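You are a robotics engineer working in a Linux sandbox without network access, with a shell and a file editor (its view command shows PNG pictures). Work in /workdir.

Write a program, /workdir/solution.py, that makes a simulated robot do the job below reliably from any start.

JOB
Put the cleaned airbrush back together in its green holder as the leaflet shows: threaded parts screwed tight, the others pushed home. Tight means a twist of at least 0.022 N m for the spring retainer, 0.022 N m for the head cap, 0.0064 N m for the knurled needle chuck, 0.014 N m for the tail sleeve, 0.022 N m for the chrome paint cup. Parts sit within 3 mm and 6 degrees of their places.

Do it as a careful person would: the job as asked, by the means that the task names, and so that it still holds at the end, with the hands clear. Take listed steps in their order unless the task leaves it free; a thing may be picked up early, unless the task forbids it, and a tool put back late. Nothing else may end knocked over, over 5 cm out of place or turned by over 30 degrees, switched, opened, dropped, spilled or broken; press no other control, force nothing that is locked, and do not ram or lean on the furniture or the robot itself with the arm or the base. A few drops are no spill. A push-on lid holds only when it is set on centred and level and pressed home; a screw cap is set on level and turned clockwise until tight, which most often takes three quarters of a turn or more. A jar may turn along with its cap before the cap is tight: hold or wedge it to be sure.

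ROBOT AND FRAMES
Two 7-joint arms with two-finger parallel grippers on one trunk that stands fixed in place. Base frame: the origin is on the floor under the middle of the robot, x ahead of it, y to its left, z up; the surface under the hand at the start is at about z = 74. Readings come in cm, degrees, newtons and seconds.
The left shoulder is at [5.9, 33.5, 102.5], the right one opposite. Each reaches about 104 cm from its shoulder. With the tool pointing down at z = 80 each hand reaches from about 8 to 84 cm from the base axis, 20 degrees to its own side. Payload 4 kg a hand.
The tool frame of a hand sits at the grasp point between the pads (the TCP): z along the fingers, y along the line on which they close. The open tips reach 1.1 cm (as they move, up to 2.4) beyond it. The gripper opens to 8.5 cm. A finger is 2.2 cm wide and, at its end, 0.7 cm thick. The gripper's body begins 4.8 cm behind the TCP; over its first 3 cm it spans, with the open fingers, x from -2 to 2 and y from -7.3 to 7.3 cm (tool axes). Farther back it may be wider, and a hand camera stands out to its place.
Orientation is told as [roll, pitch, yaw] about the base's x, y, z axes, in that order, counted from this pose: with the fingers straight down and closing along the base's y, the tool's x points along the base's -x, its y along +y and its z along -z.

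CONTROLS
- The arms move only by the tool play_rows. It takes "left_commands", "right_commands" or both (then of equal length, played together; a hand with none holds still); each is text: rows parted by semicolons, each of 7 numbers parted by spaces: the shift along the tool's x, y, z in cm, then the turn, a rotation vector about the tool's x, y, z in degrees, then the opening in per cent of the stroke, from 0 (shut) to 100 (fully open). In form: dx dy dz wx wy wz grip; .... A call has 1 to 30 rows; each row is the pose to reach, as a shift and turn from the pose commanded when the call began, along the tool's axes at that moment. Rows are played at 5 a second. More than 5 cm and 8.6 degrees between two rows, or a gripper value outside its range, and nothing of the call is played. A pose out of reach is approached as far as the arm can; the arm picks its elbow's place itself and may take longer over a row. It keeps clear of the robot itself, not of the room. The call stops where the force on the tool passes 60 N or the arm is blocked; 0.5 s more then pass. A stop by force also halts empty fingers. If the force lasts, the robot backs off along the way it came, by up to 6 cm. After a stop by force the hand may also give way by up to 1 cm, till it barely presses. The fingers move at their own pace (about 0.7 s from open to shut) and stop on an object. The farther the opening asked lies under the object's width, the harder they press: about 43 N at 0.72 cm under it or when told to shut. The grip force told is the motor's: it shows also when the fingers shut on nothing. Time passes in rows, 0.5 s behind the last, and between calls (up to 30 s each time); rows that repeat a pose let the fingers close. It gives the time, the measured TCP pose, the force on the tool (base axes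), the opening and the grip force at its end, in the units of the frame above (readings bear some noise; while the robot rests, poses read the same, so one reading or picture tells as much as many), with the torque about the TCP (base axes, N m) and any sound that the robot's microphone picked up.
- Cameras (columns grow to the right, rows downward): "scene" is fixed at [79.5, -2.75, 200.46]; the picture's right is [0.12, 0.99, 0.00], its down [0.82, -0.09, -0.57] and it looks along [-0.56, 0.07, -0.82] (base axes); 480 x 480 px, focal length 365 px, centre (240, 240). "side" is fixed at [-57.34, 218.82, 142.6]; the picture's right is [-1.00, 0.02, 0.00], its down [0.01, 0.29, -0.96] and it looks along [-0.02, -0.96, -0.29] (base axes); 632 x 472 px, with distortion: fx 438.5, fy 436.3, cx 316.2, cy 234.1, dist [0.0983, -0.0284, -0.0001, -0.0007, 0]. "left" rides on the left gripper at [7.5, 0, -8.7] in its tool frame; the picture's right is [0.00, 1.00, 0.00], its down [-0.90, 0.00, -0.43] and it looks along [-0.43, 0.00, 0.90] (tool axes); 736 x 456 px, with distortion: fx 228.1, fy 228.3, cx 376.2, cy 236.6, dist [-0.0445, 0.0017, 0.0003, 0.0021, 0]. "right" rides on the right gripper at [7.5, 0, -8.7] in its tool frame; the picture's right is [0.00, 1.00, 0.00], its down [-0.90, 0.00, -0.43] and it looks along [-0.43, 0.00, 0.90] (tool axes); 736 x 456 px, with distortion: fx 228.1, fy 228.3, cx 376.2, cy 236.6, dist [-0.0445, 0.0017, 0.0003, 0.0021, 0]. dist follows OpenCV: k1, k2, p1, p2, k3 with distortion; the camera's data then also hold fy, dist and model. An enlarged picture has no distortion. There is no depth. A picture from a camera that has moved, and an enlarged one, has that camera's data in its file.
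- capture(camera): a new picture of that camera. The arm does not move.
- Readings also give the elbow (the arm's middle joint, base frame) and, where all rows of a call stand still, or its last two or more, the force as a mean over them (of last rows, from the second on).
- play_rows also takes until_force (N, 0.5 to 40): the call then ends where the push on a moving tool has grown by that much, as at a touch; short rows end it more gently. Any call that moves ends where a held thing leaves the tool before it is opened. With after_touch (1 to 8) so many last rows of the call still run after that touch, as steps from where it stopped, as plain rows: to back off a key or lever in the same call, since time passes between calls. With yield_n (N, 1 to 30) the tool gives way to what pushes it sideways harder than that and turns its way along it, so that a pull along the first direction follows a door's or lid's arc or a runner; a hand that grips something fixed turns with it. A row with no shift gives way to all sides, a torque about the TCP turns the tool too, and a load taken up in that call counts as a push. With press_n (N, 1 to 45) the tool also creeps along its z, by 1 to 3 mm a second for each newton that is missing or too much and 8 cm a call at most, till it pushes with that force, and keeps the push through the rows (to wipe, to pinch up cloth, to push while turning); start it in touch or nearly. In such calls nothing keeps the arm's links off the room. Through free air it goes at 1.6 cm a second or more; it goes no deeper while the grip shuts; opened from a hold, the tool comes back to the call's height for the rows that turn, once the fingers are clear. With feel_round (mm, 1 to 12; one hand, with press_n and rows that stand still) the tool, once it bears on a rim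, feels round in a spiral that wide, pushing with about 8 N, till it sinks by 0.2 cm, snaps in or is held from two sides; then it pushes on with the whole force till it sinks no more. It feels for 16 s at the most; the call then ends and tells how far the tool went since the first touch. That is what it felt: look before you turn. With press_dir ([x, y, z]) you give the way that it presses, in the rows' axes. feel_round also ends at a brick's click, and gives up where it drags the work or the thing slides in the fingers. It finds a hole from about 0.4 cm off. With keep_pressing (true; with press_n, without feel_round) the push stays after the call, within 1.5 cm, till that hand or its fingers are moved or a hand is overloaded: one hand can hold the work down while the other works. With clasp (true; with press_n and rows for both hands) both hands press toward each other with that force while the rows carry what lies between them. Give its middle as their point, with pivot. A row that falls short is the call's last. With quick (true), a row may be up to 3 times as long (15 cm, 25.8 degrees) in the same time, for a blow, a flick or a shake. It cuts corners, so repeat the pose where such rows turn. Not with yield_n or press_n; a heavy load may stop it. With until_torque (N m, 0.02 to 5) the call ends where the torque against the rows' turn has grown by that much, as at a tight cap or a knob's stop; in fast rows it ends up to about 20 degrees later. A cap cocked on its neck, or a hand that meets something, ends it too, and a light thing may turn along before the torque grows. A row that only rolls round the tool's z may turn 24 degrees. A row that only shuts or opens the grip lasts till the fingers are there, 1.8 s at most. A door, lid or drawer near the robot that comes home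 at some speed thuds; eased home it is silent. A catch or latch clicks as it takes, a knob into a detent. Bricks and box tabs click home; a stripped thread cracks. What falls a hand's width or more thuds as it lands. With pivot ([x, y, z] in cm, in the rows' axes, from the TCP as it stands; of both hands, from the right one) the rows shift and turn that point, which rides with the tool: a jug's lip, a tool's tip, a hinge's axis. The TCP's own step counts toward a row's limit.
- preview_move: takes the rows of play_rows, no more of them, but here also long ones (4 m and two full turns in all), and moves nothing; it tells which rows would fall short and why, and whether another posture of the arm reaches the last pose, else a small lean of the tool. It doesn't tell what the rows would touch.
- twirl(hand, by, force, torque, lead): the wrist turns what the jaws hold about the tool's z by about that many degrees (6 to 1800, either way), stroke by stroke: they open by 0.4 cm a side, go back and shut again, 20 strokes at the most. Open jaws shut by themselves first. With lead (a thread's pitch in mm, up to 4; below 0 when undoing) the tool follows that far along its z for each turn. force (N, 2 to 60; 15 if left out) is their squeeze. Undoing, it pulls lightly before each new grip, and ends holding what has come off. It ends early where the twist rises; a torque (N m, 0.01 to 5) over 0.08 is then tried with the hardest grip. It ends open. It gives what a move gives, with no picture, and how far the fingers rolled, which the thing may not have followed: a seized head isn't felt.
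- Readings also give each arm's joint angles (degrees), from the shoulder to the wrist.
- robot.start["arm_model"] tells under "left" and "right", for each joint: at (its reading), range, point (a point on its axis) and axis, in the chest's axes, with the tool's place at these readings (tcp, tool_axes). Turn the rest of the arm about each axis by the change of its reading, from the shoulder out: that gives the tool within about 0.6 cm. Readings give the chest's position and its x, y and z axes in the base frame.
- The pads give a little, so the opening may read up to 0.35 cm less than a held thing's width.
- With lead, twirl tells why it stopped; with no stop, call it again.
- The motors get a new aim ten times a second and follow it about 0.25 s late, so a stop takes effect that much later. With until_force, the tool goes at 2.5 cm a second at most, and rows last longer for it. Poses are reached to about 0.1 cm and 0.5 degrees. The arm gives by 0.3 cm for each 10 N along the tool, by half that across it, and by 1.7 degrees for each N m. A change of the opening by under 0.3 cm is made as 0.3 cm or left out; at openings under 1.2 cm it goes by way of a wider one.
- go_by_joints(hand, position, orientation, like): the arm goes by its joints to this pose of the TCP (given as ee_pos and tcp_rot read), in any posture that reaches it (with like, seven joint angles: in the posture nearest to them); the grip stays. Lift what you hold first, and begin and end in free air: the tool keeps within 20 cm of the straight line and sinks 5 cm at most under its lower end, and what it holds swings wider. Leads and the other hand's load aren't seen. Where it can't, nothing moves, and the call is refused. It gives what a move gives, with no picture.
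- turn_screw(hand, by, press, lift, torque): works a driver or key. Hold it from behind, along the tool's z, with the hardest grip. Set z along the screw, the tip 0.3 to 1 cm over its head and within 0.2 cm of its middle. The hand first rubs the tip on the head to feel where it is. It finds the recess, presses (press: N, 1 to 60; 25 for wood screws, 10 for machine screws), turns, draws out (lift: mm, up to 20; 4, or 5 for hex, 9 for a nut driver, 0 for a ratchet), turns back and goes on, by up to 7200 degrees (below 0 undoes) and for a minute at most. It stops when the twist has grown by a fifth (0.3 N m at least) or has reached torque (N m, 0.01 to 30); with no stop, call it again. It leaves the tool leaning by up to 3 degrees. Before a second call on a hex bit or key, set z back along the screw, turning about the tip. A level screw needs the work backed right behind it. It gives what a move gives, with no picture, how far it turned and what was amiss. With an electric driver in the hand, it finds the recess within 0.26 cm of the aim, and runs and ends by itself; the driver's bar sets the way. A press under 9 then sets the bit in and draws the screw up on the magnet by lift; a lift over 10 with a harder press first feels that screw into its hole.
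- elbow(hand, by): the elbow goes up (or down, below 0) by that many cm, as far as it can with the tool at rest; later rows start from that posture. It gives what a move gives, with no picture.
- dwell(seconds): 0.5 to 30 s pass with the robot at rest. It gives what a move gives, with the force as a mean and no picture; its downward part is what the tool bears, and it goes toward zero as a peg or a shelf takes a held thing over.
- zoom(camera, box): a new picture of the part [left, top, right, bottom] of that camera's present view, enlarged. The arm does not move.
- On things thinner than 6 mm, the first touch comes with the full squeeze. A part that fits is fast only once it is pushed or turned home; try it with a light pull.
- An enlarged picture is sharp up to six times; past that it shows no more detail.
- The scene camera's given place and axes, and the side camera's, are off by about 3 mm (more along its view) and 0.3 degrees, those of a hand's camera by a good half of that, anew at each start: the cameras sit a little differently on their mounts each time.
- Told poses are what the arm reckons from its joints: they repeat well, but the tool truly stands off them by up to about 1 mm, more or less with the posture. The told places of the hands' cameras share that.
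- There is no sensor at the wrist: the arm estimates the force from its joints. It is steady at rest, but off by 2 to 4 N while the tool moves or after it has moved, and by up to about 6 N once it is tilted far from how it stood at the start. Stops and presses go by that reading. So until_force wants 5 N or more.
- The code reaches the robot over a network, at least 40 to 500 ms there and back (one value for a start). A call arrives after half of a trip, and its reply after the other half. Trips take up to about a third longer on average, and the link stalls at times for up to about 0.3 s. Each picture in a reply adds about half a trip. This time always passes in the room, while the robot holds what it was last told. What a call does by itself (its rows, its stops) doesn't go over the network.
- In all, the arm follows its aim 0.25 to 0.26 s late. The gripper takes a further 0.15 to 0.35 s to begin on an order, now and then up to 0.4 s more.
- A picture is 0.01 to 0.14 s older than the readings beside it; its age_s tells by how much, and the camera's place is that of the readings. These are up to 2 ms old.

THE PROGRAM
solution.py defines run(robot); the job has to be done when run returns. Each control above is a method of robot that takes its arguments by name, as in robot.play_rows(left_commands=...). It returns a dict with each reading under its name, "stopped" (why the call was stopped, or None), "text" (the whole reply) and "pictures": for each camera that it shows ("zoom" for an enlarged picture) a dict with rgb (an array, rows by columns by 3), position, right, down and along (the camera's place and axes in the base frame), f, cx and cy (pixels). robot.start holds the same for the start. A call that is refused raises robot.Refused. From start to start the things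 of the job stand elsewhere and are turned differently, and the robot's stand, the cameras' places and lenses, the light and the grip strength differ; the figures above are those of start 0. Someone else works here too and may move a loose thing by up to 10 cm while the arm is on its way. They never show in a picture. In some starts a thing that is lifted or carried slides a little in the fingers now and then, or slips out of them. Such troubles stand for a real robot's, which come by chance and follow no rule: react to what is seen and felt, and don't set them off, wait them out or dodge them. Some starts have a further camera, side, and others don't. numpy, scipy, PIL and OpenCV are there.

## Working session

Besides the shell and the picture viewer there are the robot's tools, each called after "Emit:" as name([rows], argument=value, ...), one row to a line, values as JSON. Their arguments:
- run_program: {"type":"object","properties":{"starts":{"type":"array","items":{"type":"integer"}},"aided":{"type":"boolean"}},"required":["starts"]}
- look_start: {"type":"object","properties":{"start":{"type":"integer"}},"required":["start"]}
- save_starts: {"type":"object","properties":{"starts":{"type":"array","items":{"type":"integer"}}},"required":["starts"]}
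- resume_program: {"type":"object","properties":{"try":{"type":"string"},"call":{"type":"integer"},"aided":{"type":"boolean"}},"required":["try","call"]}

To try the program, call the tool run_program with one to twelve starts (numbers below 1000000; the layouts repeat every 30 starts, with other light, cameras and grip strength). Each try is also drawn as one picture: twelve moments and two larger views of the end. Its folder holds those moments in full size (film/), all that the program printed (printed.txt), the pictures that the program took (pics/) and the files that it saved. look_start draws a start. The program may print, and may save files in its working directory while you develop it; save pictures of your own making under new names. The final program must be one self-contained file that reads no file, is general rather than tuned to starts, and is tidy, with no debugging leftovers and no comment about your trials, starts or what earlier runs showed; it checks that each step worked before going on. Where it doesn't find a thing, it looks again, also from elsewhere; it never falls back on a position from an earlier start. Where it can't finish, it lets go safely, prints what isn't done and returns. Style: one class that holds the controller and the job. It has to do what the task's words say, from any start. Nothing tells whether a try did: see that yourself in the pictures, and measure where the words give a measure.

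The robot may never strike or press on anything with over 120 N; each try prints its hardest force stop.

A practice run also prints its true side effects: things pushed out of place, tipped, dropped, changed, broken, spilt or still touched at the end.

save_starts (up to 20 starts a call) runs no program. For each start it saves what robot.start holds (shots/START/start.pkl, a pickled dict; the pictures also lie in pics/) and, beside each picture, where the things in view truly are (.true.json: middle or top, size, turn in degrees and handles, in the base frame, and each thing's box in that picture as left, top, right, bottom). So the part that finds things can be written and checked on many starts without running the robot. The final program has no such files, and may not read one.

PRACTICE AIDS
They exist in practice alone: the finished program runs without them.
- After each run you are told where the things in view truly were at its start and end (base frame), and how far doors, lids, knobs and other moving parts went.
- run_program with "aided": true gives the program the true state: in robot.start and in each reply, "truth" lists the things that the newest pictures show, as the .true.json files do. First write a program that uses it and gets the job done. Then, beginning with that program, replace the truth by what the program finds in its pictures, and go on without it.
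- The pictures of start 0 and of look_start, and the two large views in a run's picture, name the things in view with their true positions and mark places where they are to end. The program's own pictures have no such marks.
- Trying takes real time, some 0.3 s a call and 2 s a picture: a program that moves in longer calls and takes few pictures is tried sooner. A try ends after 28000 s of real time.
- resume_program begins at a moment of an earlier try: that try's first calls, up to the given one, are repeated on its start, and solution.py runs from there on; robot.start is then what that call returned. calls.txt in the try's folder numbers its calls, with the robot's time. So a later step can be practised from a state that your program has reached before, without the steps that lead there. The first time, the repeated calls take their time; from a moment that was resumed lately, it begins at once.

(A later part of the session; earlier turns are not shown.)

```bash
cd /workdir && wc -l src/*.py dev/dbg.py dev/e6.py dev/e4.py && cat dev/mk.sh && cat dev/dbg.py && cat dev/e6.py && cat dev/e4.py
```

```text
    97 src/00_head.py
    79 src/05_shapes.py
   158 src/07_things.py
   337 src/10_motion.py
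   165 src/20_vision.py
   344 src/30_survey.py
   390 src/40_handling.py
   138 src/50_holder.py
   302 src/60_parts.py
    71 src/70_job.py
    77 dev/dbg.py
    89 dev/e6.py
    16 dev/e4.py
  2263 total
#!/bin/bash
# usage: mk.sh main.py [state.pkl]
cd /workdir; cat src/[0-8]*.py dev/consts.py dev/dbg.py "$1" > solution.py
if [ -n "$2" ]; then python3 -c "
import zlib,base64,sys;print('SAVED = %r' % base64.b64encode(zlib.compress(open('$2','rb').read())).decode())" >> solution.py; fi
python3 -m py_compile solution.py; python3 -m pyflakes solution.py 2>/dev/null | head

import pickle, sys, types, time, base64, zlib, traceback, os
np.set_printoptions(precision=2, suppress=True, linewidth=200)
L, R = HANDS; LIMIT = 4700
KEY = dict(holder='airbrush holder', barrel='barrel', cup='chrome', lid='cup lid', trigger='trigger', tube='needle tube', spring='return spring', retainer='retainer', nozzle='nozzle', cap='head cap', needle='long needle', chuck='chuck', tail='tail sleeve')
STATE = ('aim', 'opening', 'mount', 'snapped', 'popped', 'board', 'table_edge', 'loose', 'refuted', 'failed_grips', 'last_seen', 'watch_error', 'holding', 'steadying', 'barrel', 'short', 'done')
class Dev(AirbrushJob):
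    ncall = 0; nfit = 0; depth = 0; KEEP = True
    def __init__(s, robot):
        if 'arm_model' not in robot.start: robot.start['arm_model'] = ARM_MODEL
        robot.start.setdefault('pictures', {})
        for h in HANDS:
            if h not in robot.start['pictures']:
                robot.start['pictures'][h] = dict(LENS, rgb=np.zeros((456, 736, 3), np.uint8))
        s.truth = {}; s.t0 = time.time(); s.log = open('log.txt', 'w') if hasattr(robot, 'play_rows') else sys.stdout
        super().__init__(robot)
    def p(s, *a): print('  ' * s.depth + '#%d' % s.ncall, *a, file=s.log, flush=True)
    def call(s, control, **kw):
        if time.time() - s.t0 > LIMIT: raise SystemError('time is up')
        try: r = super().call(control, **kw)
        except s.robot.Refused as e: s.p('REFUSED', control, e, kw if control == 'go_by_joints' else ''); raise
        finally: s.ncall += 1
        for t in r.get('truth', []): s.truth[t['name']] = t
        if control not in ('zoom', 'capture'):
            out = [l for l in r['text'].split('\n') if l and not l.startswith(('t:', 'left_', 'right_', 'chest', 'left joints allow', 'right joints allow', 'stops so far', 'hardest press', 'head pan')) and 'as was asked' not in l and l not in ('fingers rolled: 80.0', 'strokes: 1')]
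            if out: s.p('>>', ' | '.join(out)[:300])
        return r
    def say(s, h, tag='', q=False):
        N = s.now; s.p(tag, h[0], N[h + '_ee_pos'], 'F', np.round(s.force(h), 1), 'w', N[h + '_width'], round(N[h + '_finger_force']), *([N[h + '_tcp_rot'], np.round(N[h + '_joint angles'])] if q else []))
    def shot(s, h, P, times=6, name=None):
        v = s.look(h, P, times)
        if name:
            cv2.imwrite(name + '.png', v['rgb'][:, :, ::-1]); pickle.dump((v, dict(s.truth), {k: s.pose(k) for k in HANDS}), open(name + '.pkl', 'wb'))
        return v
    def true(s, name):
        t = [t for k, t in s.truth.items() if KEY[name] in k]
        return t and 'true %s y%.0f t%.0f' % (t[0]['centre'], t[0]['yaw'], t[0]['tilt']) or ''
    def mid(s, name, pose):
        o = skin(MODELS[name]); a, x = pose
        return '%s t%.1f h%.1f' % (a + x @ (o.min(0) + o.max(0)) / 2, angle_between(x[:, 2], Z), heading(x[:, 2] if name in PARTS else x[:, 1]))
    def fit(s, views, model, at, axes, *a, **k):
        t = time.process_time(); r = super().fit(views, model, at, axes, *a, **k); who = sys._getframe(1).f_code.co_name
        if who not in ('recognise', 'overview', 'reconcile') and s.log is not sys.stdout:
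            s.nfit += 1; s.p('fit%d' % s.nfit, who, 's%.2f' % r[2], 'by', r[0] - at, Rotation.from_matrix(r[1] @ axes.T).as_rotvec(degrees=True).round(1), '%.1fs' % (time.process_time() - t))
            if s.KEEP:
                V = [dict(v, edges={}, rgb=cv2.imencode('.jpg', v['rgb'], [1, 97])[1]) for v in views]
                open(f'fit{s.nfit}.pkz', 'wb').write(zlib.compress(pickle.dumps((V, model, at, axes, a, k, r)), 1))
        return r
    def checkpoint(s, tag):
        pickle.dump({k: getattr(s, k) for k in STATE if hasattr(s, k)} | dict(ncall=s.ncall), open(f'state_{s.ncall}.pkl', 'wb')); s.p('== state', tag, 'real %.0f cpu %.0f sim %.0f' % (time.time() - s.t0, time.process_time(), s.now['t']), s.now['left_elbow'], s.now['right_elbow'])
    def restore(s):
        if 'SAVED' in globals(): s.__dict__.update(pickle.loads(zlib.decompress(base64.b64decode(SAVED))))
        return 'SAVED' in globals()
def traced(name, after=None, point=False):
    def f(s, *a, **k):
        if point: s.checkpoint(name)
        s.p(name, *[x for x in a if isinstance(x, (str, int, float))]); s.depth += 1
        try:
            r = getattr(AirbrushJob, name)(s, *a, **k)
            if after: after(s, r, *a)
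            return r
        except Trouble as t:
            if not hasattr(t, 'told'):
                t.told = 1; s.p('TROUBLE', t, [f.name for f in traceback.extract_tb(t.__traceback__) if f.name != 'f'][-4:])
                for h in HANDS: s.say(h, '', 1)
            raise
        finally: s.depth -= 1
    if hasattr(AirbrushJob, name): setattr(Dev, name, f)
traced('recognise', lambda s, R, *a: [s.p('->', r[0], 's%.2f' % r[2], s.mid(r[0], r[1]), s.true(r[0])) for r in sorted(R, key=lambda r: -r[2])[:1]] or s.p('-> none at', a[1], s.true(a[0][0])))
traced('back_on_stand', lambda s, r, *a: s.p('-> s%.2f' % r[2], s.true(r[0])))
traced('locate', lambda s, r, n, *a: s.p('->', s.mid(n, s.loose[n]), s.true(n)))
traced('squeeze', lambda s, r, h, *a: s.say(h, '->', 1))
traced('measure_held', lambda s, r, h, *a: s.p('-> in hand', s.holding[h][1][0], s.holding[h][1][1][:, 2], s.mid(s.held(h), s.held_pose(h)), s.true(s.held(h))))
traced('creep', lambda s, r, h, n, g, l, f: s.p('-> push %.1f short %.2f' % (r, s.held_short(h, n)), s.pose(h)[0], 'dF', (s.force(h) - f).round(1), 'w', s.width(h)))
traced('measure_short', lambda s, r, h, n: s.p('-> short %.2f' % s.short[n], s.mid(n, s.seat_pose(n, s.short[n])), s.true(n), 'barrel', s.barrel[0], s.true('barrel')))
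for n in ('find', 'put_elsewhere', 'move_holder', 'seat_barrel', 'fit_part', 'hand_over', 'line_up', 'enter', 'push_home', 'screw_tight', 'grip_again', 'steady_barrel', 'watch'): traced(n, point=True)
for n in ('take', 'pick_up', 'sight', 'slide_in', 'grasp', 'put_down', 'recover', 'set_up', 'get_ready'): traced(n)
ATTEMPTS = 5; LIMIT = 3500
# (name, drops, fit)
PLANS = {
 43.33: [('trigger', 1, 0), ('tube', 3, 0), ('spring', 2, 0), ('chuck', 9, 0)],
 44.6: [('trigger', 1, 0), ('spring', 3, 0), ('retainer', 2, 0), ('tube', 9, 0)],
 49.46: [('trigger', 0, 0), ('retainer', 3, 0), ('tube', 2, 0), ('tail', 9, 0)],
 37.63: [('nozzle90', 0, 1), ('cap', 3, 0), ('cup', 2, 0), ('trigger', 9, 0)],
 44.5: [('nozzle', 1, 1), ('cap', 2, 0), ('cup', 2, 0), ('lid', 9, 0)],
 51.7: [('trigger', 0, 0), ('needle', 3, 0), ('chuck', 2, 0), ('spring', 9, 0)],
 52.03: [('trigger', 0, 0), ('chuck', 3, 0), ('needle', 2, 0), ('retainer', 9, 0)],
 43.95: [('trigger', 1, 0), ('tail', 2, 0), ('needle', 2, 0), ('nozzle', 9, 0)],
 50.81: [('nozzle180', 0, 1), ('cup', 1, 1), ('lid', 3, 0), ('cap', 9, 0)],
 44.1: [('barrel', 2, 0), ('holder', 1, 0), ('trigger', 3, 0), ('nozzle', 9, 0)],
 40.85: [('nozzle', 3, 1), ('lid', 2, 0), ('cup', 9, 0)],
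 48.64: [('holder', 2, 0), ('barrel', 1, 0), ('nozzle45', 0, 1), ('cap', 9, 0)]}
class Dropped(Exception): pass
class Taken(Exception): pass
def let_slip(s, hand, mode):
    name = s.held(hand); s.drops[name] -= 1; at = s.held_pose(hand)[0]
    for o in (s.width(hand) + 1.2, 0):
        s.call('play_rows', **{hand + '_commands': ';'.join(['0 0 0 0 0 0 %.1f' % min(100, o / 8.5 * 100)] * 3)})
    s.p('DROP', name, mode, s.board_place(at)); s.pending = name, s.ncall
    try: s.check_hold(hand)
    except Trouble: raise Dropped
def recovered(s, name):
    if s.pending and s.pending[0] == name: s.p('RECOVERED', name, s.ncall - s.pending[1]); s.results.append('%s:%d' % (name, s.ncall - s.pending[1])); s.pending = None
take0 = Dev.take
def take(s, name, hands):
    hand = take0(s, name, hands); recovered(s, name)
    if s.drops.get(name, 0) > 0:
        s.barrel = s.barrel_seat(); mode = s.rng.choice(['path', 'line', 'near'], p=[.45, .35, .2])
        s.step_aside(OTHER[hand])
        place, axes = s.tool_for(hand, name, SEATS[name][2] + (0.7 if mode == 'near' else 2.0))
        if mode == 'path':
            home = s.on_board(*(STANDS[name][0][:2] if name in STANDS else (4, 25 * SIDE[hand])))
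            s.rise(hand); s.travel(hand, s.over(hand, home + (place - home) * s.rng.uniform(0, 1), axes), axes)
        else: s.approach_seat(hand, place, axes)
        let_slip(s, hand, mode)
    if not s.fitting: raise Taken
    return hand
Dev.take = take
swing0 = Dev.swing_to
def swing(s, hand, place, degrees=0.0):
    if s.held(hand) == 'holder' and s.drops.get('holder', 0) > 0 and np.linalg.norm(place - s.aim[hand][0]) > 3 and (s.barrel or s.drops['holder'] > 1):
        swing0(s, hand, s.aim[hand][0] + (place - s.aim[hand][0]) * s.rng.uniform(.2, .9)); let_slip(s, hand, 'path')
    swing0(s, hand, place, degrees)
Dev.swing_to = swing
barrel0 = Dev.take_barrel
def barrel(s):
    hand = barrel0(s); recovered(s, 'barrel')
    if s.drops.get('barrel', 0) > 0:
        end = joined(s.barrel_seat(7), undone(s.holding[hand][1])); s.step_aside(OTHER[hand], 24)
        if s.drops['barrel'] == 2: s.rise(hand)
        else: s.reach(hand, *end)
        let_slip(s, hand, 'path')
    return hand
Dev.take_barrel = barrel
behind0 = Dev.grips_from_behind
def behind(s, name, height):
    g = behind0(s, name, height)
    if name == 'nozzle' and s.spin and s.on_stand(name): return [(g[0][0], turn(Z, s.spin) @ g[0][1], g[0][2])]
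    return g
Dev.grips_from_behind = behind
def run(robot):
    j = Dev(robot); j.restore(); key = round(robot.start['left_ee_pos'][0], 2); plan = PLANS[key]
    j.rng = np.random.default_rng(int(key * 100)); j.pending = None; j.results = []; j.spin = 0
    j.drops = {n: k for n, k, _ in plan if n in ('holder', 'barrel')}
    def loop(*steps):
        while True:
            try: return j.attempt(*steps)
            except Dropped: j.recover(True)
    try:
        j.attempt(j.get_ready); loop(j.set_up); recovered(j, 'holder')
        for name, count, j.fitting in plan:
            if name in ('holder', 'barrel'): continue
            if name[-1].isdigit(): name, j.spin = 'nozzle', int(name[6:])
            j.drops[name] = count
            try: loop(j.set_up, lambda: j.fit_part(name)); j.done.append(name); j.results.append(name + ' fitted')
            except Taken:
                hand = j.hand_with(name); j.reach(hand, j.on_board(4, 47 * SIDE[hand], 19), TOOL_DOWN); j.shift(hand, -(14 - 9 * (name == 'needle')) * Z); j.let_go(hand, 1); j.loose[name] = j.on_board(10, 70), UPRIGHT
            except Trouble:
                j.p('GAVE UP', name); j.results.append(name + ' FAILED'); j.pending = None
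                if name not in j.short: j.loose[name] = j.on_board(10, 70), UPRIGHT
    except BaseException as e:
        j.p(repr(e) if isinstance(e, SystemError) else traceback.format_exc()); j.results.append(repr(e)[:40])
    j.p('RESULTS', j.results, j.pending); j.checkpoint('end')
import builtins
def print(*a, **k):
    if 'file' in k: builtins.print(*a, **k)
LIMIT = 8400; ATTEMPTS = 4
def run(robot):
    j = Dev(robot); j.restore()
    try:
        if not j.board: j.attempt(j.get_ready)
        j.attempt(j.set_up)
        for name in SEATS:
            if name in j.done: continue
            try: j.attempt(j.set_up, lambda: j.fit_part(name)); j.done.append(name)
            except Trouble:
                j.p('GAVE UP', name)
                if name not in j.short: j.loose[name] = j.on_board(10, 70), UPRIGHT
        j.recover(False)
    except BaseException as e:
        j.p(repr(e) if isinstance(e, SystemError) else traceback.format_exc()); print(repr(e)[:80])
    print('not done', [n for n in SEATS if n not in j.done]); j.checkpoint('end')
```

```bash
cd /workdir && cat src/00_head.py src/07_things.py src/10_motion.py
```

```text
"""Puts the airbrush back together in its holder, in the order of the leaflet.

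Lengths are in cm, angles in degrees and forces in N; places are in the base
frame unless a name or comment says otherwise.
"""
import itertools
import re
import warnings

import cv2
import numpy as np
from scipy import ndimage, optimize, spatial
from scipy.spatial.transform import Rotation

X, Y, Z = np.eye(3)
HANDS = ("left", "right")
OTHER = {"left": "right", "right": "left"}
SIDE = {"left": 1, "right": -1}
TOOL_DOWN = np.diag([-1.0, 1.0, -1.0])
STROKE = 8.5
ATTEMPTS = 12
ELBOW_ROOM = 56
MAST_AT = -4
CAMERA_AT = np.array([7.5, 0.0, -8.7])
CAMERA_AXES = np.array([[0.0, 1.0, 0.0], [-0.9026, 0.0, -0.4305], [-0.4305, 0.0, 0.9026]]).T

TABLE_TOP = 74.0
BOARD_TOP = 74.9
CLEAR_HEIGHT = 93.0
UPRIGHT = np.eye(3)


class Trouble(Exception):
    """A step did not work out."""


class Missed(Trouble):
    """The fingers have shut on nothing."""


def unit(v):
    v = np.asarray(v, float)
    return v / np.linalg.norm(v)


def turn(axis, degrees):
    return Rotation.from_rotvec(unit(axis) * degrees, degrees=True).as_matrix()


def frame(z, x):
    """The axes whose z is the one given and whose x lies nearest to the one given."""
    z = unit(z)
    x = unit(np.asarray(x, float) - z * np.dot(x, z))
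    return np.stack([x, np.cross(z, x), z], axis=1)


def angle_between(a, b):
    return float(np.degrees(np.arccos(np.clip(unit(a) @ unit(b), -1, 1))))


def heading(way):
    return float(np.degrees(np.arctan2(way[1], way[0])) % 360)


def across(way, length=1.0):
    """Two ways square to this one."""
    return frame(way, X if abs(unit(way)[0]) < 0.9 else Y).T[:2] * length


def spun(rotation):
    return Rotation.from_rotvec(rotation, degrees=True).as_matrix()


def lattice(ways, counts):
    """Even steps along each of the ways, that many to either side."""
    spans = [np.linspace(-1, 1, 2 * int(count) + 1) for count in counts]
    return np.stack(np.meshgrid(*spans), axis=-1).reshape(-1, len(ways)) @ ways if spans else np.zeros((1, 3))


def joined(outer, inner):
    """A pose (a place and axes) given within another one, in the wider frame."""
    return outer[0] + outer[1] @ inner[0], outer[1] @ inner[1]


def undone(pose):
    return -pose[1].T @ pose[0], pose[1].T


def within(outer, pose):
    """A pose as it stands within another one."""
    return joined(undone(outer), pose)


def tip_reach(width):
    """How far the finger tips stand beyond the TCP at this opening."""
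    return np.sqrt(5.7 ** 2 - (width / 2 - 0.535) ** 2) - 3.28

# ------------------------------------------------------------------------ things
# A part's origin is the middle of its leading end, and its z runs back from there.

SECTIONS = {
    "trigger": [(0, 0), (0, 0.1), (0.12, 0.19), (0.6, 0.19), (0.6, 0.38), (0.76, 0.38), (0.76, 0.235), (1.6, 0.235),
                (1.6, 0.6), (2.0, 0.6), (2.0, 0)],
    "tube": [(0, 0), (0, 0.44), (0.5, 0.44), (0.5, 0.23), (4.4, 0.23), (4.4, 0.15), (3.4, 0.15), (3.4, 0)],
    "spring": [(0, 0.28), (0, 0.41), (1.4, 0.41), (1.4, 0.28), (0, 0.28)],
    "retainer": [(0, 0.28), (0, 0.41), (0.64, 0.41), (0.64, 0.61), (1.25, 0.61), (1.25, 0.39), (1.66, 0.39), (1.66, 0.28), (0, 0.28)],
    "nozzle": [(0, 0), (0, 0.17), (0.08, 0.225), (0.55, 0.225), (0.55, 0.37), (0.85, 0.37), (0.85, 0.3), (1.8, 0.085), (1.8, 0)],
    "cap": [(0, 0.48), (0, 0.66), (0.95, 0.66), (1.85, 0.46), (2.3, 0.46), (2.3, 0.35), (1.3, 0.35), (0, 0.48)],
    "needle": [(0, 0), (0, 0.02), (1.2, 0.07), (11.9, 0.07), (11.9, 0)],
    "chuck": [(0, 0.26), (0, 0.44), (0.7, 0.44), (1.2, 0.33), (1.2, 0.11), (0.7, 0.11), (0.7, 0.26), (0, 0.26)],
    "tail": [(0, 0.48), (0, 0.66), (2.0, 0.66), (5.35, 0.41), (5.7, 0.2), (5.7, 0), (3, 0), (3, 0.48), (0, 0.48)],
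    "cup": [(0, 0.36), (0, 0.54), (0.7, 0.54), (1.88, 1.31), (3.4, 1.31), (3.4, 1.21), (1.88, 1.21), (0.7, 0.36), (0, 0.36)],
    "lid": [(0, 0), (0, 1.15), (0.55, 1.15), (0.55, 1.4), (0.8, 1.4), (0.95, 0.6), (1.8, 0.6), (1.8, 0)],
}
PARTS = {name: [turned(section)] for name, section in SECTIONS.items()}
COIL_PITCH = 0.29

# On the board: where a part stands (from the board's middle and top), and its stand's radii and height.
STANDS = {
    "trigger": ((-9.5, -11.5, 1.2), 0.5, 0.25, 1.8),
    "tube": ((-2.5, -11.5, 0), 0.88, 0.48, 1.2),
    "spring": ((4.5, -11.5, 1.4), 0.46, 0.2, 1.4),
    "retainer": ((-9.5, -18.5, 1.15), 0.7, 0.5, 1.72),
    "chuck": ((-2.5, -18.5, 1.6), 0.44, 0.2, 1.6),
    "tail": ((4.5, -18.5, 0), 0, 0, 0),
    "needle": ((-2.5, -25.4, 0), 0.5, 0.11, 4.5),
    "nozzle": ((-6.0, 11.5, 1.45), 0.41, 0.25, 2.0),
    "cap": ((2.0, 11.5, 1.2), 0.65, 0.3, 1.2),
}

# On the barrel, in the leaflet's order: where a part ends up, the way it stands out, and how far it goes in.
SEATS = {
    "trigger": (0.25 * Z, Z, 0.65),
    "tube": (-0.4 * Y, -Y, 2.6),
    "spring": (-2.35 * Y, -Y, 2.45),
    "retainer": (-2.38 * Y, -Y, 2.42),
    "nozzle": (4.05 * Y, Y, 0.55),
    "cap": (4.0 * Y, Y, 1.85),
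    "needle": (5.27 * Y, -Y, 10.07),
    "chuck": (-4.15 * Y, -Y, 2.15),
    "tail": (-3.55 * Y, -Y, 2.75),
    "cup": (2.15 * Y + 0.8 * Z, Z, 0.5),
    "lid": (2.15 * Y + 3.65 * Z, Z, 0.55),
}

# The rearmost place of the airbrush that is stout enough to show well.
TUBE_END = np.array([0.0, -4.8, 0.0])

# The twist that the threaded parts get (N m): well over what counts as tight.
TWISTS = {"retainer": 0.04, "cap": 0.04, "chuck": 0.014, "tail": 0.028, "cup": 0.04}

# How near to its leading end the finger tips come on a part held from behind, and how far
# from that end the pads reach on a part held by its front.
GRIPS = {
    "trigger": (1.1, 1.0), "tube": (3.2, 2.9), "spring": (0.8, 0.6), "retainer": (0.72, 0.58),
    "nozzle": (0.45, 0.35), "cap": (0.48, 0.4), "needle": (10.9, 5.0), "chuck": (0.25, 0.3),
    "tail": (0.7, 0.65), "cup": (1.9, 0.65), "lid": (0.95, 0.9),
}
FIRST_NEEDLE_GRIP = 6.8

# A second grip on a part that is on the barrel keeps behind the nozzle's collar and behind the retainer.
LAST_GRIPS = {"nozzle": 0.92, "tube": 3.75}

# Parts that slide over a pushed one and may pop it out of its seat.
MAY_LOOSEN = {"retainer": "tube", "chuck": "needle"}

# How far from upright a loose part may come to rest.
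RESTING_TILTS = {
    "trigger": (0, 40, 76, 110, 180), "tube": (0, 70, 93, 116), "spring": (0, 90), "retainer": (0, 73, 90, 118, 180),
    "nozzle": (0, 76, 104), "cap": (0, 96, 180), "needle": (83, 90, 97), "chuck": (0, 90, 180), "tail": (0, 75, 93, 110),
    "cup": (0, 69, 94, 180), "lid": (0, 18, 40, 65, 90, 128, 155, 180),
}


def length_of(name):
    return max(height for height, _ in SECTIONS[name])


def girth(name, low, high):
    """A part's greatest width between two heights."""
    solid = PARTS[name][0]["solid"][max(0, int(low * 100)):int(high * 100)]
    return (np.flatnonzero(solid.any(axis=0)).max() + 1) / 50


def ring(outer, inner, height, at=(0, 0, 0)):
    return turned([(0, inner), (0, outer), (height, outer), (height, inner), (0, inner)], at)


def stand_of(name):
    """A part's stand, in the part's axes."""
    place, outer, inner, height = STANDS[name]
    return [ring(outer, inner, height, (0, 0, -place[2]))] if height else []


# The barrel's origin is where its stem meets its axis; y points to its front and z up.
BARREL = [
    turned([(-3.0, 0.54), (-3.0, 0.65), (3.0, 0.65), (4.0, 0.58), (4.0, 0.435), (4.52, 0.435), (4.6, 0.39), (4.6, 0.305),
            (4.0, 0.305), (4.0, 0), (-1, 0), (-1, 0.54), (-3.0, 0.54)], along=Y),
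    turned([(0.4, 0), (0.4, 0.5), (2.4, 0.5), (2.6, 0.42), (3.4, 0.42), (3.4, 0)], along=-Z),
    turned([(0.4, 0), (0.4, 0.42), (0.9, 0.42), (0.9, 0.25), (0.4, 0.25)]),
    turned([(0.4, 0), (0.4, 0.42), (0.8, 0.42), (0.8, 0.33), (1.3, 0.33), (1.3, 0.2), (0.4, 0.2)], at=(0, 2.15, 0)),
]

# The holder's origin is under its socket, on what it stands on; its axes are those of the barrel in it.
FOOT_SIZE = np.array([7.5, 10.9, 1.46])
HOLDER = [
    block(FOOT_SIZE * Z / 2, FOOT_SIZE),
    turned([(1.6, 0.73), (1.6, 1.0), (5.56, 1.0), (5.56, 0.73), (1.6, 0.73)]),
    *(block((0, y, 3.96), (1.0, 0.56, 4.72)) for y in (-1.93, 2.82)),
    *(block((0, y, 6.42), (2.08, 0.56, 0.2)) for y in (-1.93, 2.82)),
    *(block((x, y, 6.9), (0.3, 0.56, 0.76)) for y in (-1.93, 2.82) for x in (-0.89, 0.89)),
]
BARREL_HEIGHT = 7.15

MODELS = dict(PARTS, barrel=BARREL, holder=HOLDER)

# The least agreement of a model with the pictures that counts as seeing the thing.
CLEAR = dict.fromkeys(PARTS, 0.42) | dict(barrel=0.36, holder=0.42)

# Things are looked for in this order, each kind at its own size: from high above, and then from close by.
SEARCH_ORDER = [(["holder"], 11, False), (["barrel"], 4, False), (["cup", "lid"], 3.5, False),
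                (["cup", "lid", "tail", "tube"], 3.5, True), (["needle"], 4, True),
                (["trigger", "spring", "retainer", "nozzle", "cap", "chuck"], 1.2, True)]

# The board's origin is the middle of its top; x points away from the robot and y along it.
MAT_MIDDLE, MAT_SIZE = np.array([-1.93, -3.35, 0]), np.array([21.8, 52.7, 0.002])
BOARD_SIZE = np.array([28.0, 72.0])
BOARD = [block((0, 0, -0.45), (*BOARD_SIZE, 0.9))]
LABEL_MIDDLE, LABEL_SIZE = np.array([-12.7, 29.8]), np.array([2.6, 11.0])
FIXTURES = [ring(1.0, 0.58, 0.3, (-6, 19, 0)), ring(1.5, 1.22, 1.06, (2, 19, 0)),
            *(piece for name in STANDS for piece in placed(stand_of(name), np.array(STANDS[name][0])))]

# Places on the board: where the barrel goes into the holder, and where level hands reach both its ends.
# There the holder stands a little askew, which keeps the right wrist off the stands.
LOADING_PLACES, WORK_PLACE, WORK_SKEW = [(7.0, 0.0), (-8.5, 0.0)], (-11.7, 9.0), -4.0
PARKING = [(5, 27), (0, 31), (9, 32), (10, 24), (6, -31), (11, -25)]
SPARE_PLACES = [(2, 0), (8, 3), (8, -4), (-4, 0)]
LEAFLET_FOOT, LEAFLET_LEAN = 15.5, 0.6


def pad_faces(width):
    """The sides of the finger pads that face the hand's camera, in the tool's axes."""
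    return [block((1.1, side * (width / 2 + 0.415), tip_reach(width) - 2.045), (0.002, 0.51, 3.41)) for side in (-1, 1)]


def fingers(width):
    """The fingers, as far as they hide other things, in the tool's axes."""
    tip = tip_reach(width)
    return [block((0, side * (width / 2 + y), tip - z), size, drawn=False) for side in (-1, 1)
            for y, z, size in ((0.34, 2.45, (2.3, 0.8, 4.9)), (1.0, 4.0, (2.0, 1.0, 6.0)), (2.0, 6.0, (3.2, 2.5, 4.0)))]


# The hand behind its fingers: the knuckles, the body with the camera, and the wrist.
HAND_BODY = [block((0, 0, -6.4), (4.0, 14.0, 3.2)), block((2.05, 0, -10.0), (14.9, 7.5, 5.0)), block((0, 0, -20), (8.0, 8.0, 16.0))]
BODY_CORNERS = np.concatenate([piece["at"] + lattice(np.diag(piece["half"]), (1, 1, 1)) for piece in HAND_BODY])

class AirbrushJob:
    """The two arms, their cameras and the steps of the job."""

    def __init__(self, robot):
        self.robot = robot
        self.now = robot.start
        self.aim = {h: self.pose(h) for h in HANDS}
        self.opening = {h: min(STROKE, self.width(h)) for h in HANDS}
        self.mount = {h: np.zeros(6) for h in HANDS}
        self.lens = {h: robot.start["pictures"][h] for h in HANDS}
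        self.arm = {h: self.arm_sizes(h) for h in HANDS}
        self.snapped = self.popped = False
        self.board = None
        self.table_edge = None
        self.loose = {}
        self.last_seen = {}
        self.refuted = []
        self.failed_grips = []
        self.holding = {h: None for h in HANDS}
        self.steadying = None
        self.barrel = None
        self.watch_error = np.zeros(3)
        self.short = {}
        self.done = []

    # ------------------------------------------------------------------ readings

    def call(self, control, **arguments):
        reply = getattr(self.robot, control)(**arguments)
        if "left_ee_pos" in reply:
            if self.steadying:
                place = self.steadying + "_ee_pos"
                self.barrel = self.barrel[0] + reply[place] - self.now[place], self.barrel[1]
            self.now = reply
        self.last_seen.update({name: pose[0] for name, pose in self.loose.items()})
        self.last_seen.update({self.held(hand): self.held_pose(hand)[0] for hand in HANDS if self.held(hand)})
        for sound in re.findall(r"snap|click|pop", "".join(re.findall(r"^heard.*", reply["text"], re.M))):
            self.snapped, self.popped = sound != "pop", sound == "pop"
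        return reply

    def pose(self, hand):
        rotation = Rotation.from_euler("xyz", self.now[hand + "_tcp_rot"], degrees=True)
        return np.array(self.now[hand + "_ee_pos"], float), rotation.as_matrix() @ TOOL_DOWN

    def width(self, hand):
        return self.now[hand + "_width"]

    def force(self, hand):
        return np.array(self.now.get(hand + "_mean force", self.now[hand + "_wrist_force"]), float)

    def held(self, hand):
        return self.holding[hand] and self.holding[hand][0]

    def hand_with(self, name):
        return next((hand for hand in HANDS if self.held(hand) == name), None)

    def held_pose(self, hand):
        return joined(self.pose(hand), self.holding[hand][1])

    def check_hold(self, hand):
        name = self.held(hand)
        if name == "holder" and self.barrel and 1.0 < self.width(hand) < 1.5:
            self.holding[hand] = "barrel", joined(self.holding[hand][1], (BARREL_HEIGHT * Z, UPRIGHT)), self.width(hand)
            self.barrel = None
            raise Trouble("the holder has left the fingers, which caught the barrel")
        if name and (self.width(hand) < 0.5 * self.holding[hand][2] or f"{hand} hand): the held thing left" in self.now["text"]):
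            self.holding[hand] = None
            self.loose.pop(name, None)
            raise Trouble(f"the {name} has left the fingers")

    # ------------------------------------------------------------------ postures

    def arm_sizes(self, hand):
        model = self.robot.start["arm_model"][hand]
        points = np.array(model["point"]) + self.robot.start["chest position"]
        tcp = np.array(model["tcp"]) + self.robot.start["chest position"]
        lengths = np.linalg.norm([points[3] - points[1], points[5] - points[3], tcp - points[5]], axis=1)
        tool = self.link_axes(hand, model["at"])[-1].T @ np.array(model["tool_axes"]).T
        return dict(shoulder=points[1], lengths=lengths, range=np.array(model["range"]), tool=np.round(tool))

    @staticmethod
    def link_axes(hand, joints):
        """The axes of the upper arm, the forearm and the hand."""
        q = np.array(joints, float) * [-SIDE[hand], 1, SIDE[hand], 1, SIDE[hand], 1, SIDE[hand]]
        upper = Rotation.from_euler("ZYZ", q[:3], degrees=True).as_matrix()
        fore = upper @ turn(Y, q[3])
        return upper, fore, fore @ Rotation.from_euler("ZYZ", q[4:], degrees=True).as_matrix()

    def arm_points(self, hand, joints):
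        """Elbow, wrist and TCP, and the tool's axes."""
        arm, links = self.arm[hand], self.link_axes(hand, joints)
        steps = [axes[:, 2] * length for axes, length in zip(links, arm["lengths"])]
        return arm["shoulder"] + np.cumsum(steps, axis=0), links[-1] @ arm["tool"]

    def postures(self, hand, place, axes):
        """Joint angles that reach a pose with the elbow high and the wrist bent back, each with a cost.

        With the wrist bent back, a level hand has its camera on top in the middle of the last joint's range.
        """
        arm, side = self.arm[hand], SIDE[hand]
        upper, fore, tool = arm["lengths"]
        line = place - axes[:, 2] * tool - arm["shoulder"]
        span = np.linalg.norm(line)
        cosine = (span ** 2 - upper ** 2 - fore ** 2) / (2 * upper * fore)
        if abs(cosine) > 0.97:
            return []
        along = (span ** 2 + upper ** 2 - fore ** 2) / (2 * span)
        high = frame(line, Z)[:, 0] * np.sqrt(upper ** 2 - along ** 2)
        middle = self.board[0][1] if self.board else 0
        found = []
        for swivel in range(-60, 61, 5):
            elbow = unit(line) * along + turn(line, swivel) @ high
            x, y, z = arm["shoulder"] + elbow
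            to_mast = np.hypot(x - MAST_AT, max(0, side * y))
            if z < 100 or side * (y - middle) > ELBOW_ROOM or to_mast < 13:
                continue
            first = frame(elbow, line - elbow)
            second = first @ turn(Y, np.degrees(np.arccos(cosine)))
            wrist = self.zyz(second.T @ axes @ arm["tool"].T) * [1, -1, 1] + [180, 0, 180]
            q = np.r_[self.zyz(first), np.degrees(np.arccos(cosine)), wrist]
            q = (q * [-side, 1, side, 1, side, 1, side] + 180) % 360 - 180
            margin = np.minimum(q - arm["range"][:, 0], arm["range"][:, 1] - q)
            if margin.min() > 1 and q[4] > 0:
                cost = (swivel / 40) ** 2 + np.sum(np.maximum(0, 1 - margin / 35) ** 2) * 4 + max(0, 1 + q[5] / 25) * 2
                found.append((cost + max(0, 20 - to_mast) / 3, q))
        return found

    @staticmethod
    def zyz(m):
        return np.degrees([np.arctan2(m[1, 2], m[0, 2]), np.arccos(np.clip(m[2, 2], -1, 1)), np.arctan2(m[2, 1], -m[2, 0])])

    def joints(self, hand):
        return np.array(self.now[hand + "_joint angles"], float)

    def best_posture(self, hand, place, axes, roll=0):
        """The cheapest posture, with room to roll the tool that far either way."""
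        options = [(cost + np.abs(q - self.joints(hand)).max() / 300, tuple(q))
                   for cost, q in self.postures(hand, place, axes) if abs(q[6]) + roll < 172]
        return min(options) if options else (np.inf, None)

    # -------------------------------------------------------------------- moving

    def tuck_elbow(self, hand):
        """Raises the elbow of an empty hand where it has walked out too far."""
        if self.board and not self.held(hand) and self.steadying != hand and self.joints(hand)[5] > -72:
            if SIDE[hand] * (self.now[hand + "_elbow"][1] - self.board[0][1]) > ELBOW_ROOM - 1:
                self.call("elbow", hand=hand, by=10)

    def play(self, hand, poses, opening=None, **options):
        """Plays poses given in the base frame. Tells whether a touch or twist ended them."""
        if opening is not None:
            self.opening[hand] = float(np.clip(opening, 0, STROKE))
        for first in range(0, len(poses), 30):
            self.tuck_elbow(hand)
            (place, axes), batch = self.aim[hand], poses[first:first + 30]
            rows = [[*(axes.T @ (p - place)), *Rotation.from_matrix(axes.T @ r).as_rotvec(degrees=True),
                     self.opening[hand] / STROKE * 100] for p, r in batch]
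            text = ";".join(" ".join(f"{value:.4f}" for value in row) for row in rows)
            reply = self.call("play_rows", **{hand + "_commands": text}, **options)
            short = f"{hand} hand out of reach" in reply["text"]
            if short or reply["stopped"] or "press_n" in options:
                self.aim[hand] = self.pose(hand)
            else:
                self.aim[hand] = batch[-1]
            self.check_hold(hand)
            if short:
                raise Trouble(f"the {hand} hand can't reach its aim")
            if reply["stopped"]:
                if "as was asked" not in reply["stopped"] and "feel_round" not in options:
                    raise Trouble(reply["stopped"])
                return True
        return False

    def move(self, hand, place=None, axes=None, opening=None, step=3.0, swing=8.0, rest=0, **options):
        """A straight move with at most step and swing a row, then rows at rest. Faster turns would walk the elbow outward."""
        start, start_axes = self.aim[hand]
        place = start if place is None else np.array(place, float)
        axes = start_axes if axes is None else axes
        rotation = Rotation.from_matrix(start_axes.T @ axes).as_rotvec(degrees=True)
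        count = int(np.ceil(max(np.linalg.norm(place - start) / step, np.linalg.norm(rotation) / swing, 1e-6)))
        shares = list(np.arange(1, count + 1) / count) + [1.0] * rest
        poses = [(start + (place - start) * s, start_axes @ Rotation.from_rotvec(rotation * s, degrees=True).as_matrix())
                 for s in shares]
        return self.play(hand, poses, opening, **options)

    def settle(self, hand, place, axes=None, within=0.05, step=1.0):
        """Goes to a pose in free air and trims the aim till the readings agree with it."""
        place = np.array(place, float)
        axes = self.aim[hand][1] if axes is None else axes
        self.move(hand, place, axes, step=step, rest=2)
        for _ in range(5):
            at, at_axes = self.pose(hand)
            slant = Rotation.from_matrix(axes @ at_axes.T)
            if np.linalg.norm(place - at) <= within and np.degrees(slant.magnitude()) < 0.35:
                break
            aim, aim_axes = self.aim[hand]
            self.move(hand, aim + 0.7 * (place - at), Rotation.from_rotvec(slant.as_rotvec() * 0.7).as_matrix() @ aim_axes, rest=2)

    def hop(self, hand, posture, pose=None):
        """One move by the joints into a posture. Tells whether the robot found a way."""
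        points, axes = self.arm_points(hand, posture)
        place, axes = pose or (points[2], axes)
        with warnings.catch_warnings():
            warnings.simplefilter("ignore")
            angles = Rotation.from_matrix(axes @ TOOL_DOWN).as_euler("xyz", degrees=True)
        try:
            reply = self.call("go_by_joints", hand=hand, position=place.tolist(), orientation=angles.tolist(),
                              like=[float(q) for q in posture])
        except self.robot.Refused:
            return False
        self.aim[hand] = self.pose(hand) if reply["stopped"] else (place, axes)
        self.check_hold(hand)
        if reply["stopped"]:
            raise Trouble(reply["stopped"])
        return True

    def travel(self, hand, place, axes, roll=0, splits=2):
        """Goes through free air by the joints, by way of the middle where the tool would sag or stray."""
        place = np.array(place, float)
        posture = self.best_posture(hand, place, axes, roll)[1]
        if posture is None:
            raise Trouble(f"no posture of the {hand} arm reaches {np.round(place)}")
        (start, start_axes), here = self.pose(hand), self.joints(hand)
        shares = np.linspace(0, 1, 9)[:, None]
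        path = np.array([self.arm_points(hand, q)[0][2] for q in here + (posture - here) * shares])
        stray = path - start - (place - start) * shares
        halfway = (start + place) / 2, self.arm_points(hand, (here + posture) / 2)[1]
        splits *= self.best_posture(hand, *halfway)[1] is not None
        if not splits or (np.linalg.norm(stray, axis=1).max() < 12 and stray[:, 2].min() > -3):
            if self.hop(hand, posture, (place, axes)):
                return
        if splits:
            self.travel(hand, *halfway, splits=splits - 1)
            self.travel(hand, place, axes, roll, splits - 1)
        else:
            self.move(hand, place, axes)

    def bend_wrists_back(self):
        """Parts the hands, straightens each wrist high above the table and bends it the other way."""
        places = {hand: np.array([36.0, 26.0 * SIDE[hand], 104.0]) for hand in HANDS}
        backs = {hand: np.array(self.best_posture(hand, places[hand], TOOL_DOWN)[1]) for hand in HANDS}
        ahead = {}
        for hand in sorted(HANDS, key=lambda hand: -SIDE[hand] * self.pose(hand)[0][1]):
            if self.joints(hand)[5] > 0:
                ahead[hand] = backs[hand] * [1, 1, 1, 1, 1, -1, 1] - [0, 0, 0, 0, 180, 0, 180]
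                ahead[hand][6] = np.clip((ahead[hand][6] + 180) % 360 - 180, -165, 165)
                self.hop(hand, ahead[hand])
        for hand in HANDS:
            if hand in ahead:
                self.hop(hand, np.r_[ahead[hand][:5], 25, ahead[hand][6]])
                self.hop(hand, np.r_[backs[hand][:5], -25, backs[hand][6]])
            if not self.hop(hand, backs[hand], (places[hand], TOOL_DOWN)):
                raise Trouble(f"the {hand} wrist can't be bent back")

    def clear_height(self, hand, axes):
        """The TCP's height for travelling: the higher, the more the tool points down."""
        return CLEAR_HEIGHT - axes[2, 2] * (7 if self.held(hand) == "needle" else 1)

    def in_reach(self, hand, place, axes):
        """This place, or one a little further out where the arm can't fold far enough."""
        options = [place + ahead * X for ahead in range(8)]
        return next((option for option in options if self.best_posture(hand, option - 0.5 * X, axes)[1]), place)

    def over(self, hand, place, axes):
        return self.in_reach(hand, np.r_[place[:2], max(place[2], self.clear_height(hand, axes))], axes)

    def drawn_back(self, hand, place, axes):
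        """This place, drawn back till a level hand and its load clear the camera of the hand that steadies the barrel."""
        if self.steadying != OTHER[hand] or axes[2, 2] < -0.5:
            return place
        ahead = max(2.5, self.holding[hand][1][0][2] if self.held(hand) else 0)
        return place - axes[:, 2] * max(0, 11.5 + ahead - (self.pose(self.steadying)[0] - place) @ axes[:, 2])

    def rise(self, hand):
        place, axes = self.aim[hand]
        if place[2] < self.clear_height(hand, axes) - 0.5:
            clear = self.drawn_back(hand, place, axes)
            if clear is not place:
                self.move(hand, clear, step=1.5)
            self.move(hand, self.over(hand, clear, axes), step=2.0)

    def reach(self, hand, place, axes, roll=0):
        """Goes up, over everything, and down to a pose."""
        self.rise(hand)
        above = self.over(hand, place, axes)
        self.travel(hand, above, axes, roll)
        if np.any(above != place):
            self.move(hand, place, axes, step=2.0)

    def shift(self, hand, by, **options):
        return self.move(hand, self.aim[hand][0] + by, **options)

    def set_opening(self, hand, opening):
        self.move(hand, opening=opening)

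    # ------------------------------------------------------------------- cameras

    def mounted(self, hand, place, axes, mount=None):
        """A hand camera's told place and axes, corrected for how it sits on its mount."""
        mount = self.mount[hand] if mount is None else mount
        return place + axes @ mount[:3], axes @ Rotation.from_rotvec(mount[3:], degrees=True).as_matrix()

    def as_view(self, hand, picture):
        told = np.array(picture["position"], float), frame(picture["along"], picture["right"])
        place, axes = self.mounted(hand, *told)
        hiding = [piece for h in HANDS for piece in placed(fingers(self.width(h)), *self.pose(h))]
        return dict(rgb=picture["rgb"], place=place, axes=axes, told=told, dist=picture.get("dist"),
                    hand=hand, hiding=hiding, tools={h: self.pose(h) for h in HANDS}, edges={},
                    focal=np.array([picture["f"], picture.get("fy", picture["f"])]),
                    centre=np.array([picture["cx"], picture["cy"]]))

    @staticmethod
    def project(view, points):
        local = (np.asarray(points, float) - view["place"]) @ view["axes"]
        flat = local[..., :2] / np.maximum(local[..., 2:], 1e-3)
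        if view["dist"] is not None:
            k1, k2, p1, p2, k3 = view["dist"]
            x, y = flat[..., 0], flat[..., 1]
            r2 = x * x + y * y
            radial = 1 + r2 * (k1 + r2 * (k2 + r2 * k3))
            flat = np.stack([x * radial + 2 * p1 * x * y + p2 * (r2 + 2 * x * x),
                             y * radial + p1 * (r2 + 2 * y * y) + 2 * p2 * x * y], axis=-1)
        return flat * view["focal"] + view["centre"]

    def look(self, hand, point=None, times=6.0):
        """A picture of a hand's camera: the whole, or enlarged around a point."""
        if point is None:
            return self.as_view(hand, self.call("capture", camera=hand)["pictures"][hand])
        place, axes = self.pose(hand)
        lens = dict(self.lens[hand], position=place + axes @ CAMERA_AT,
                    right=axes @ CAMERA_AXES[:, 0], along=axes @ CAMERA_AXES[:, 2])
        size = np.array(lens["rgb"].shape[1::-1])
        half = size / times / 2
        middle = np.clip(self.project(self.as_view(hand, lens), point), half, size - half)
        box = [int(round(value)) for value in (*(middle - half), *(middle + half))]
        return self.as_view(hand, self.call("zoom", camera=hand, box=box)["pictures"]["zoom"])
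```

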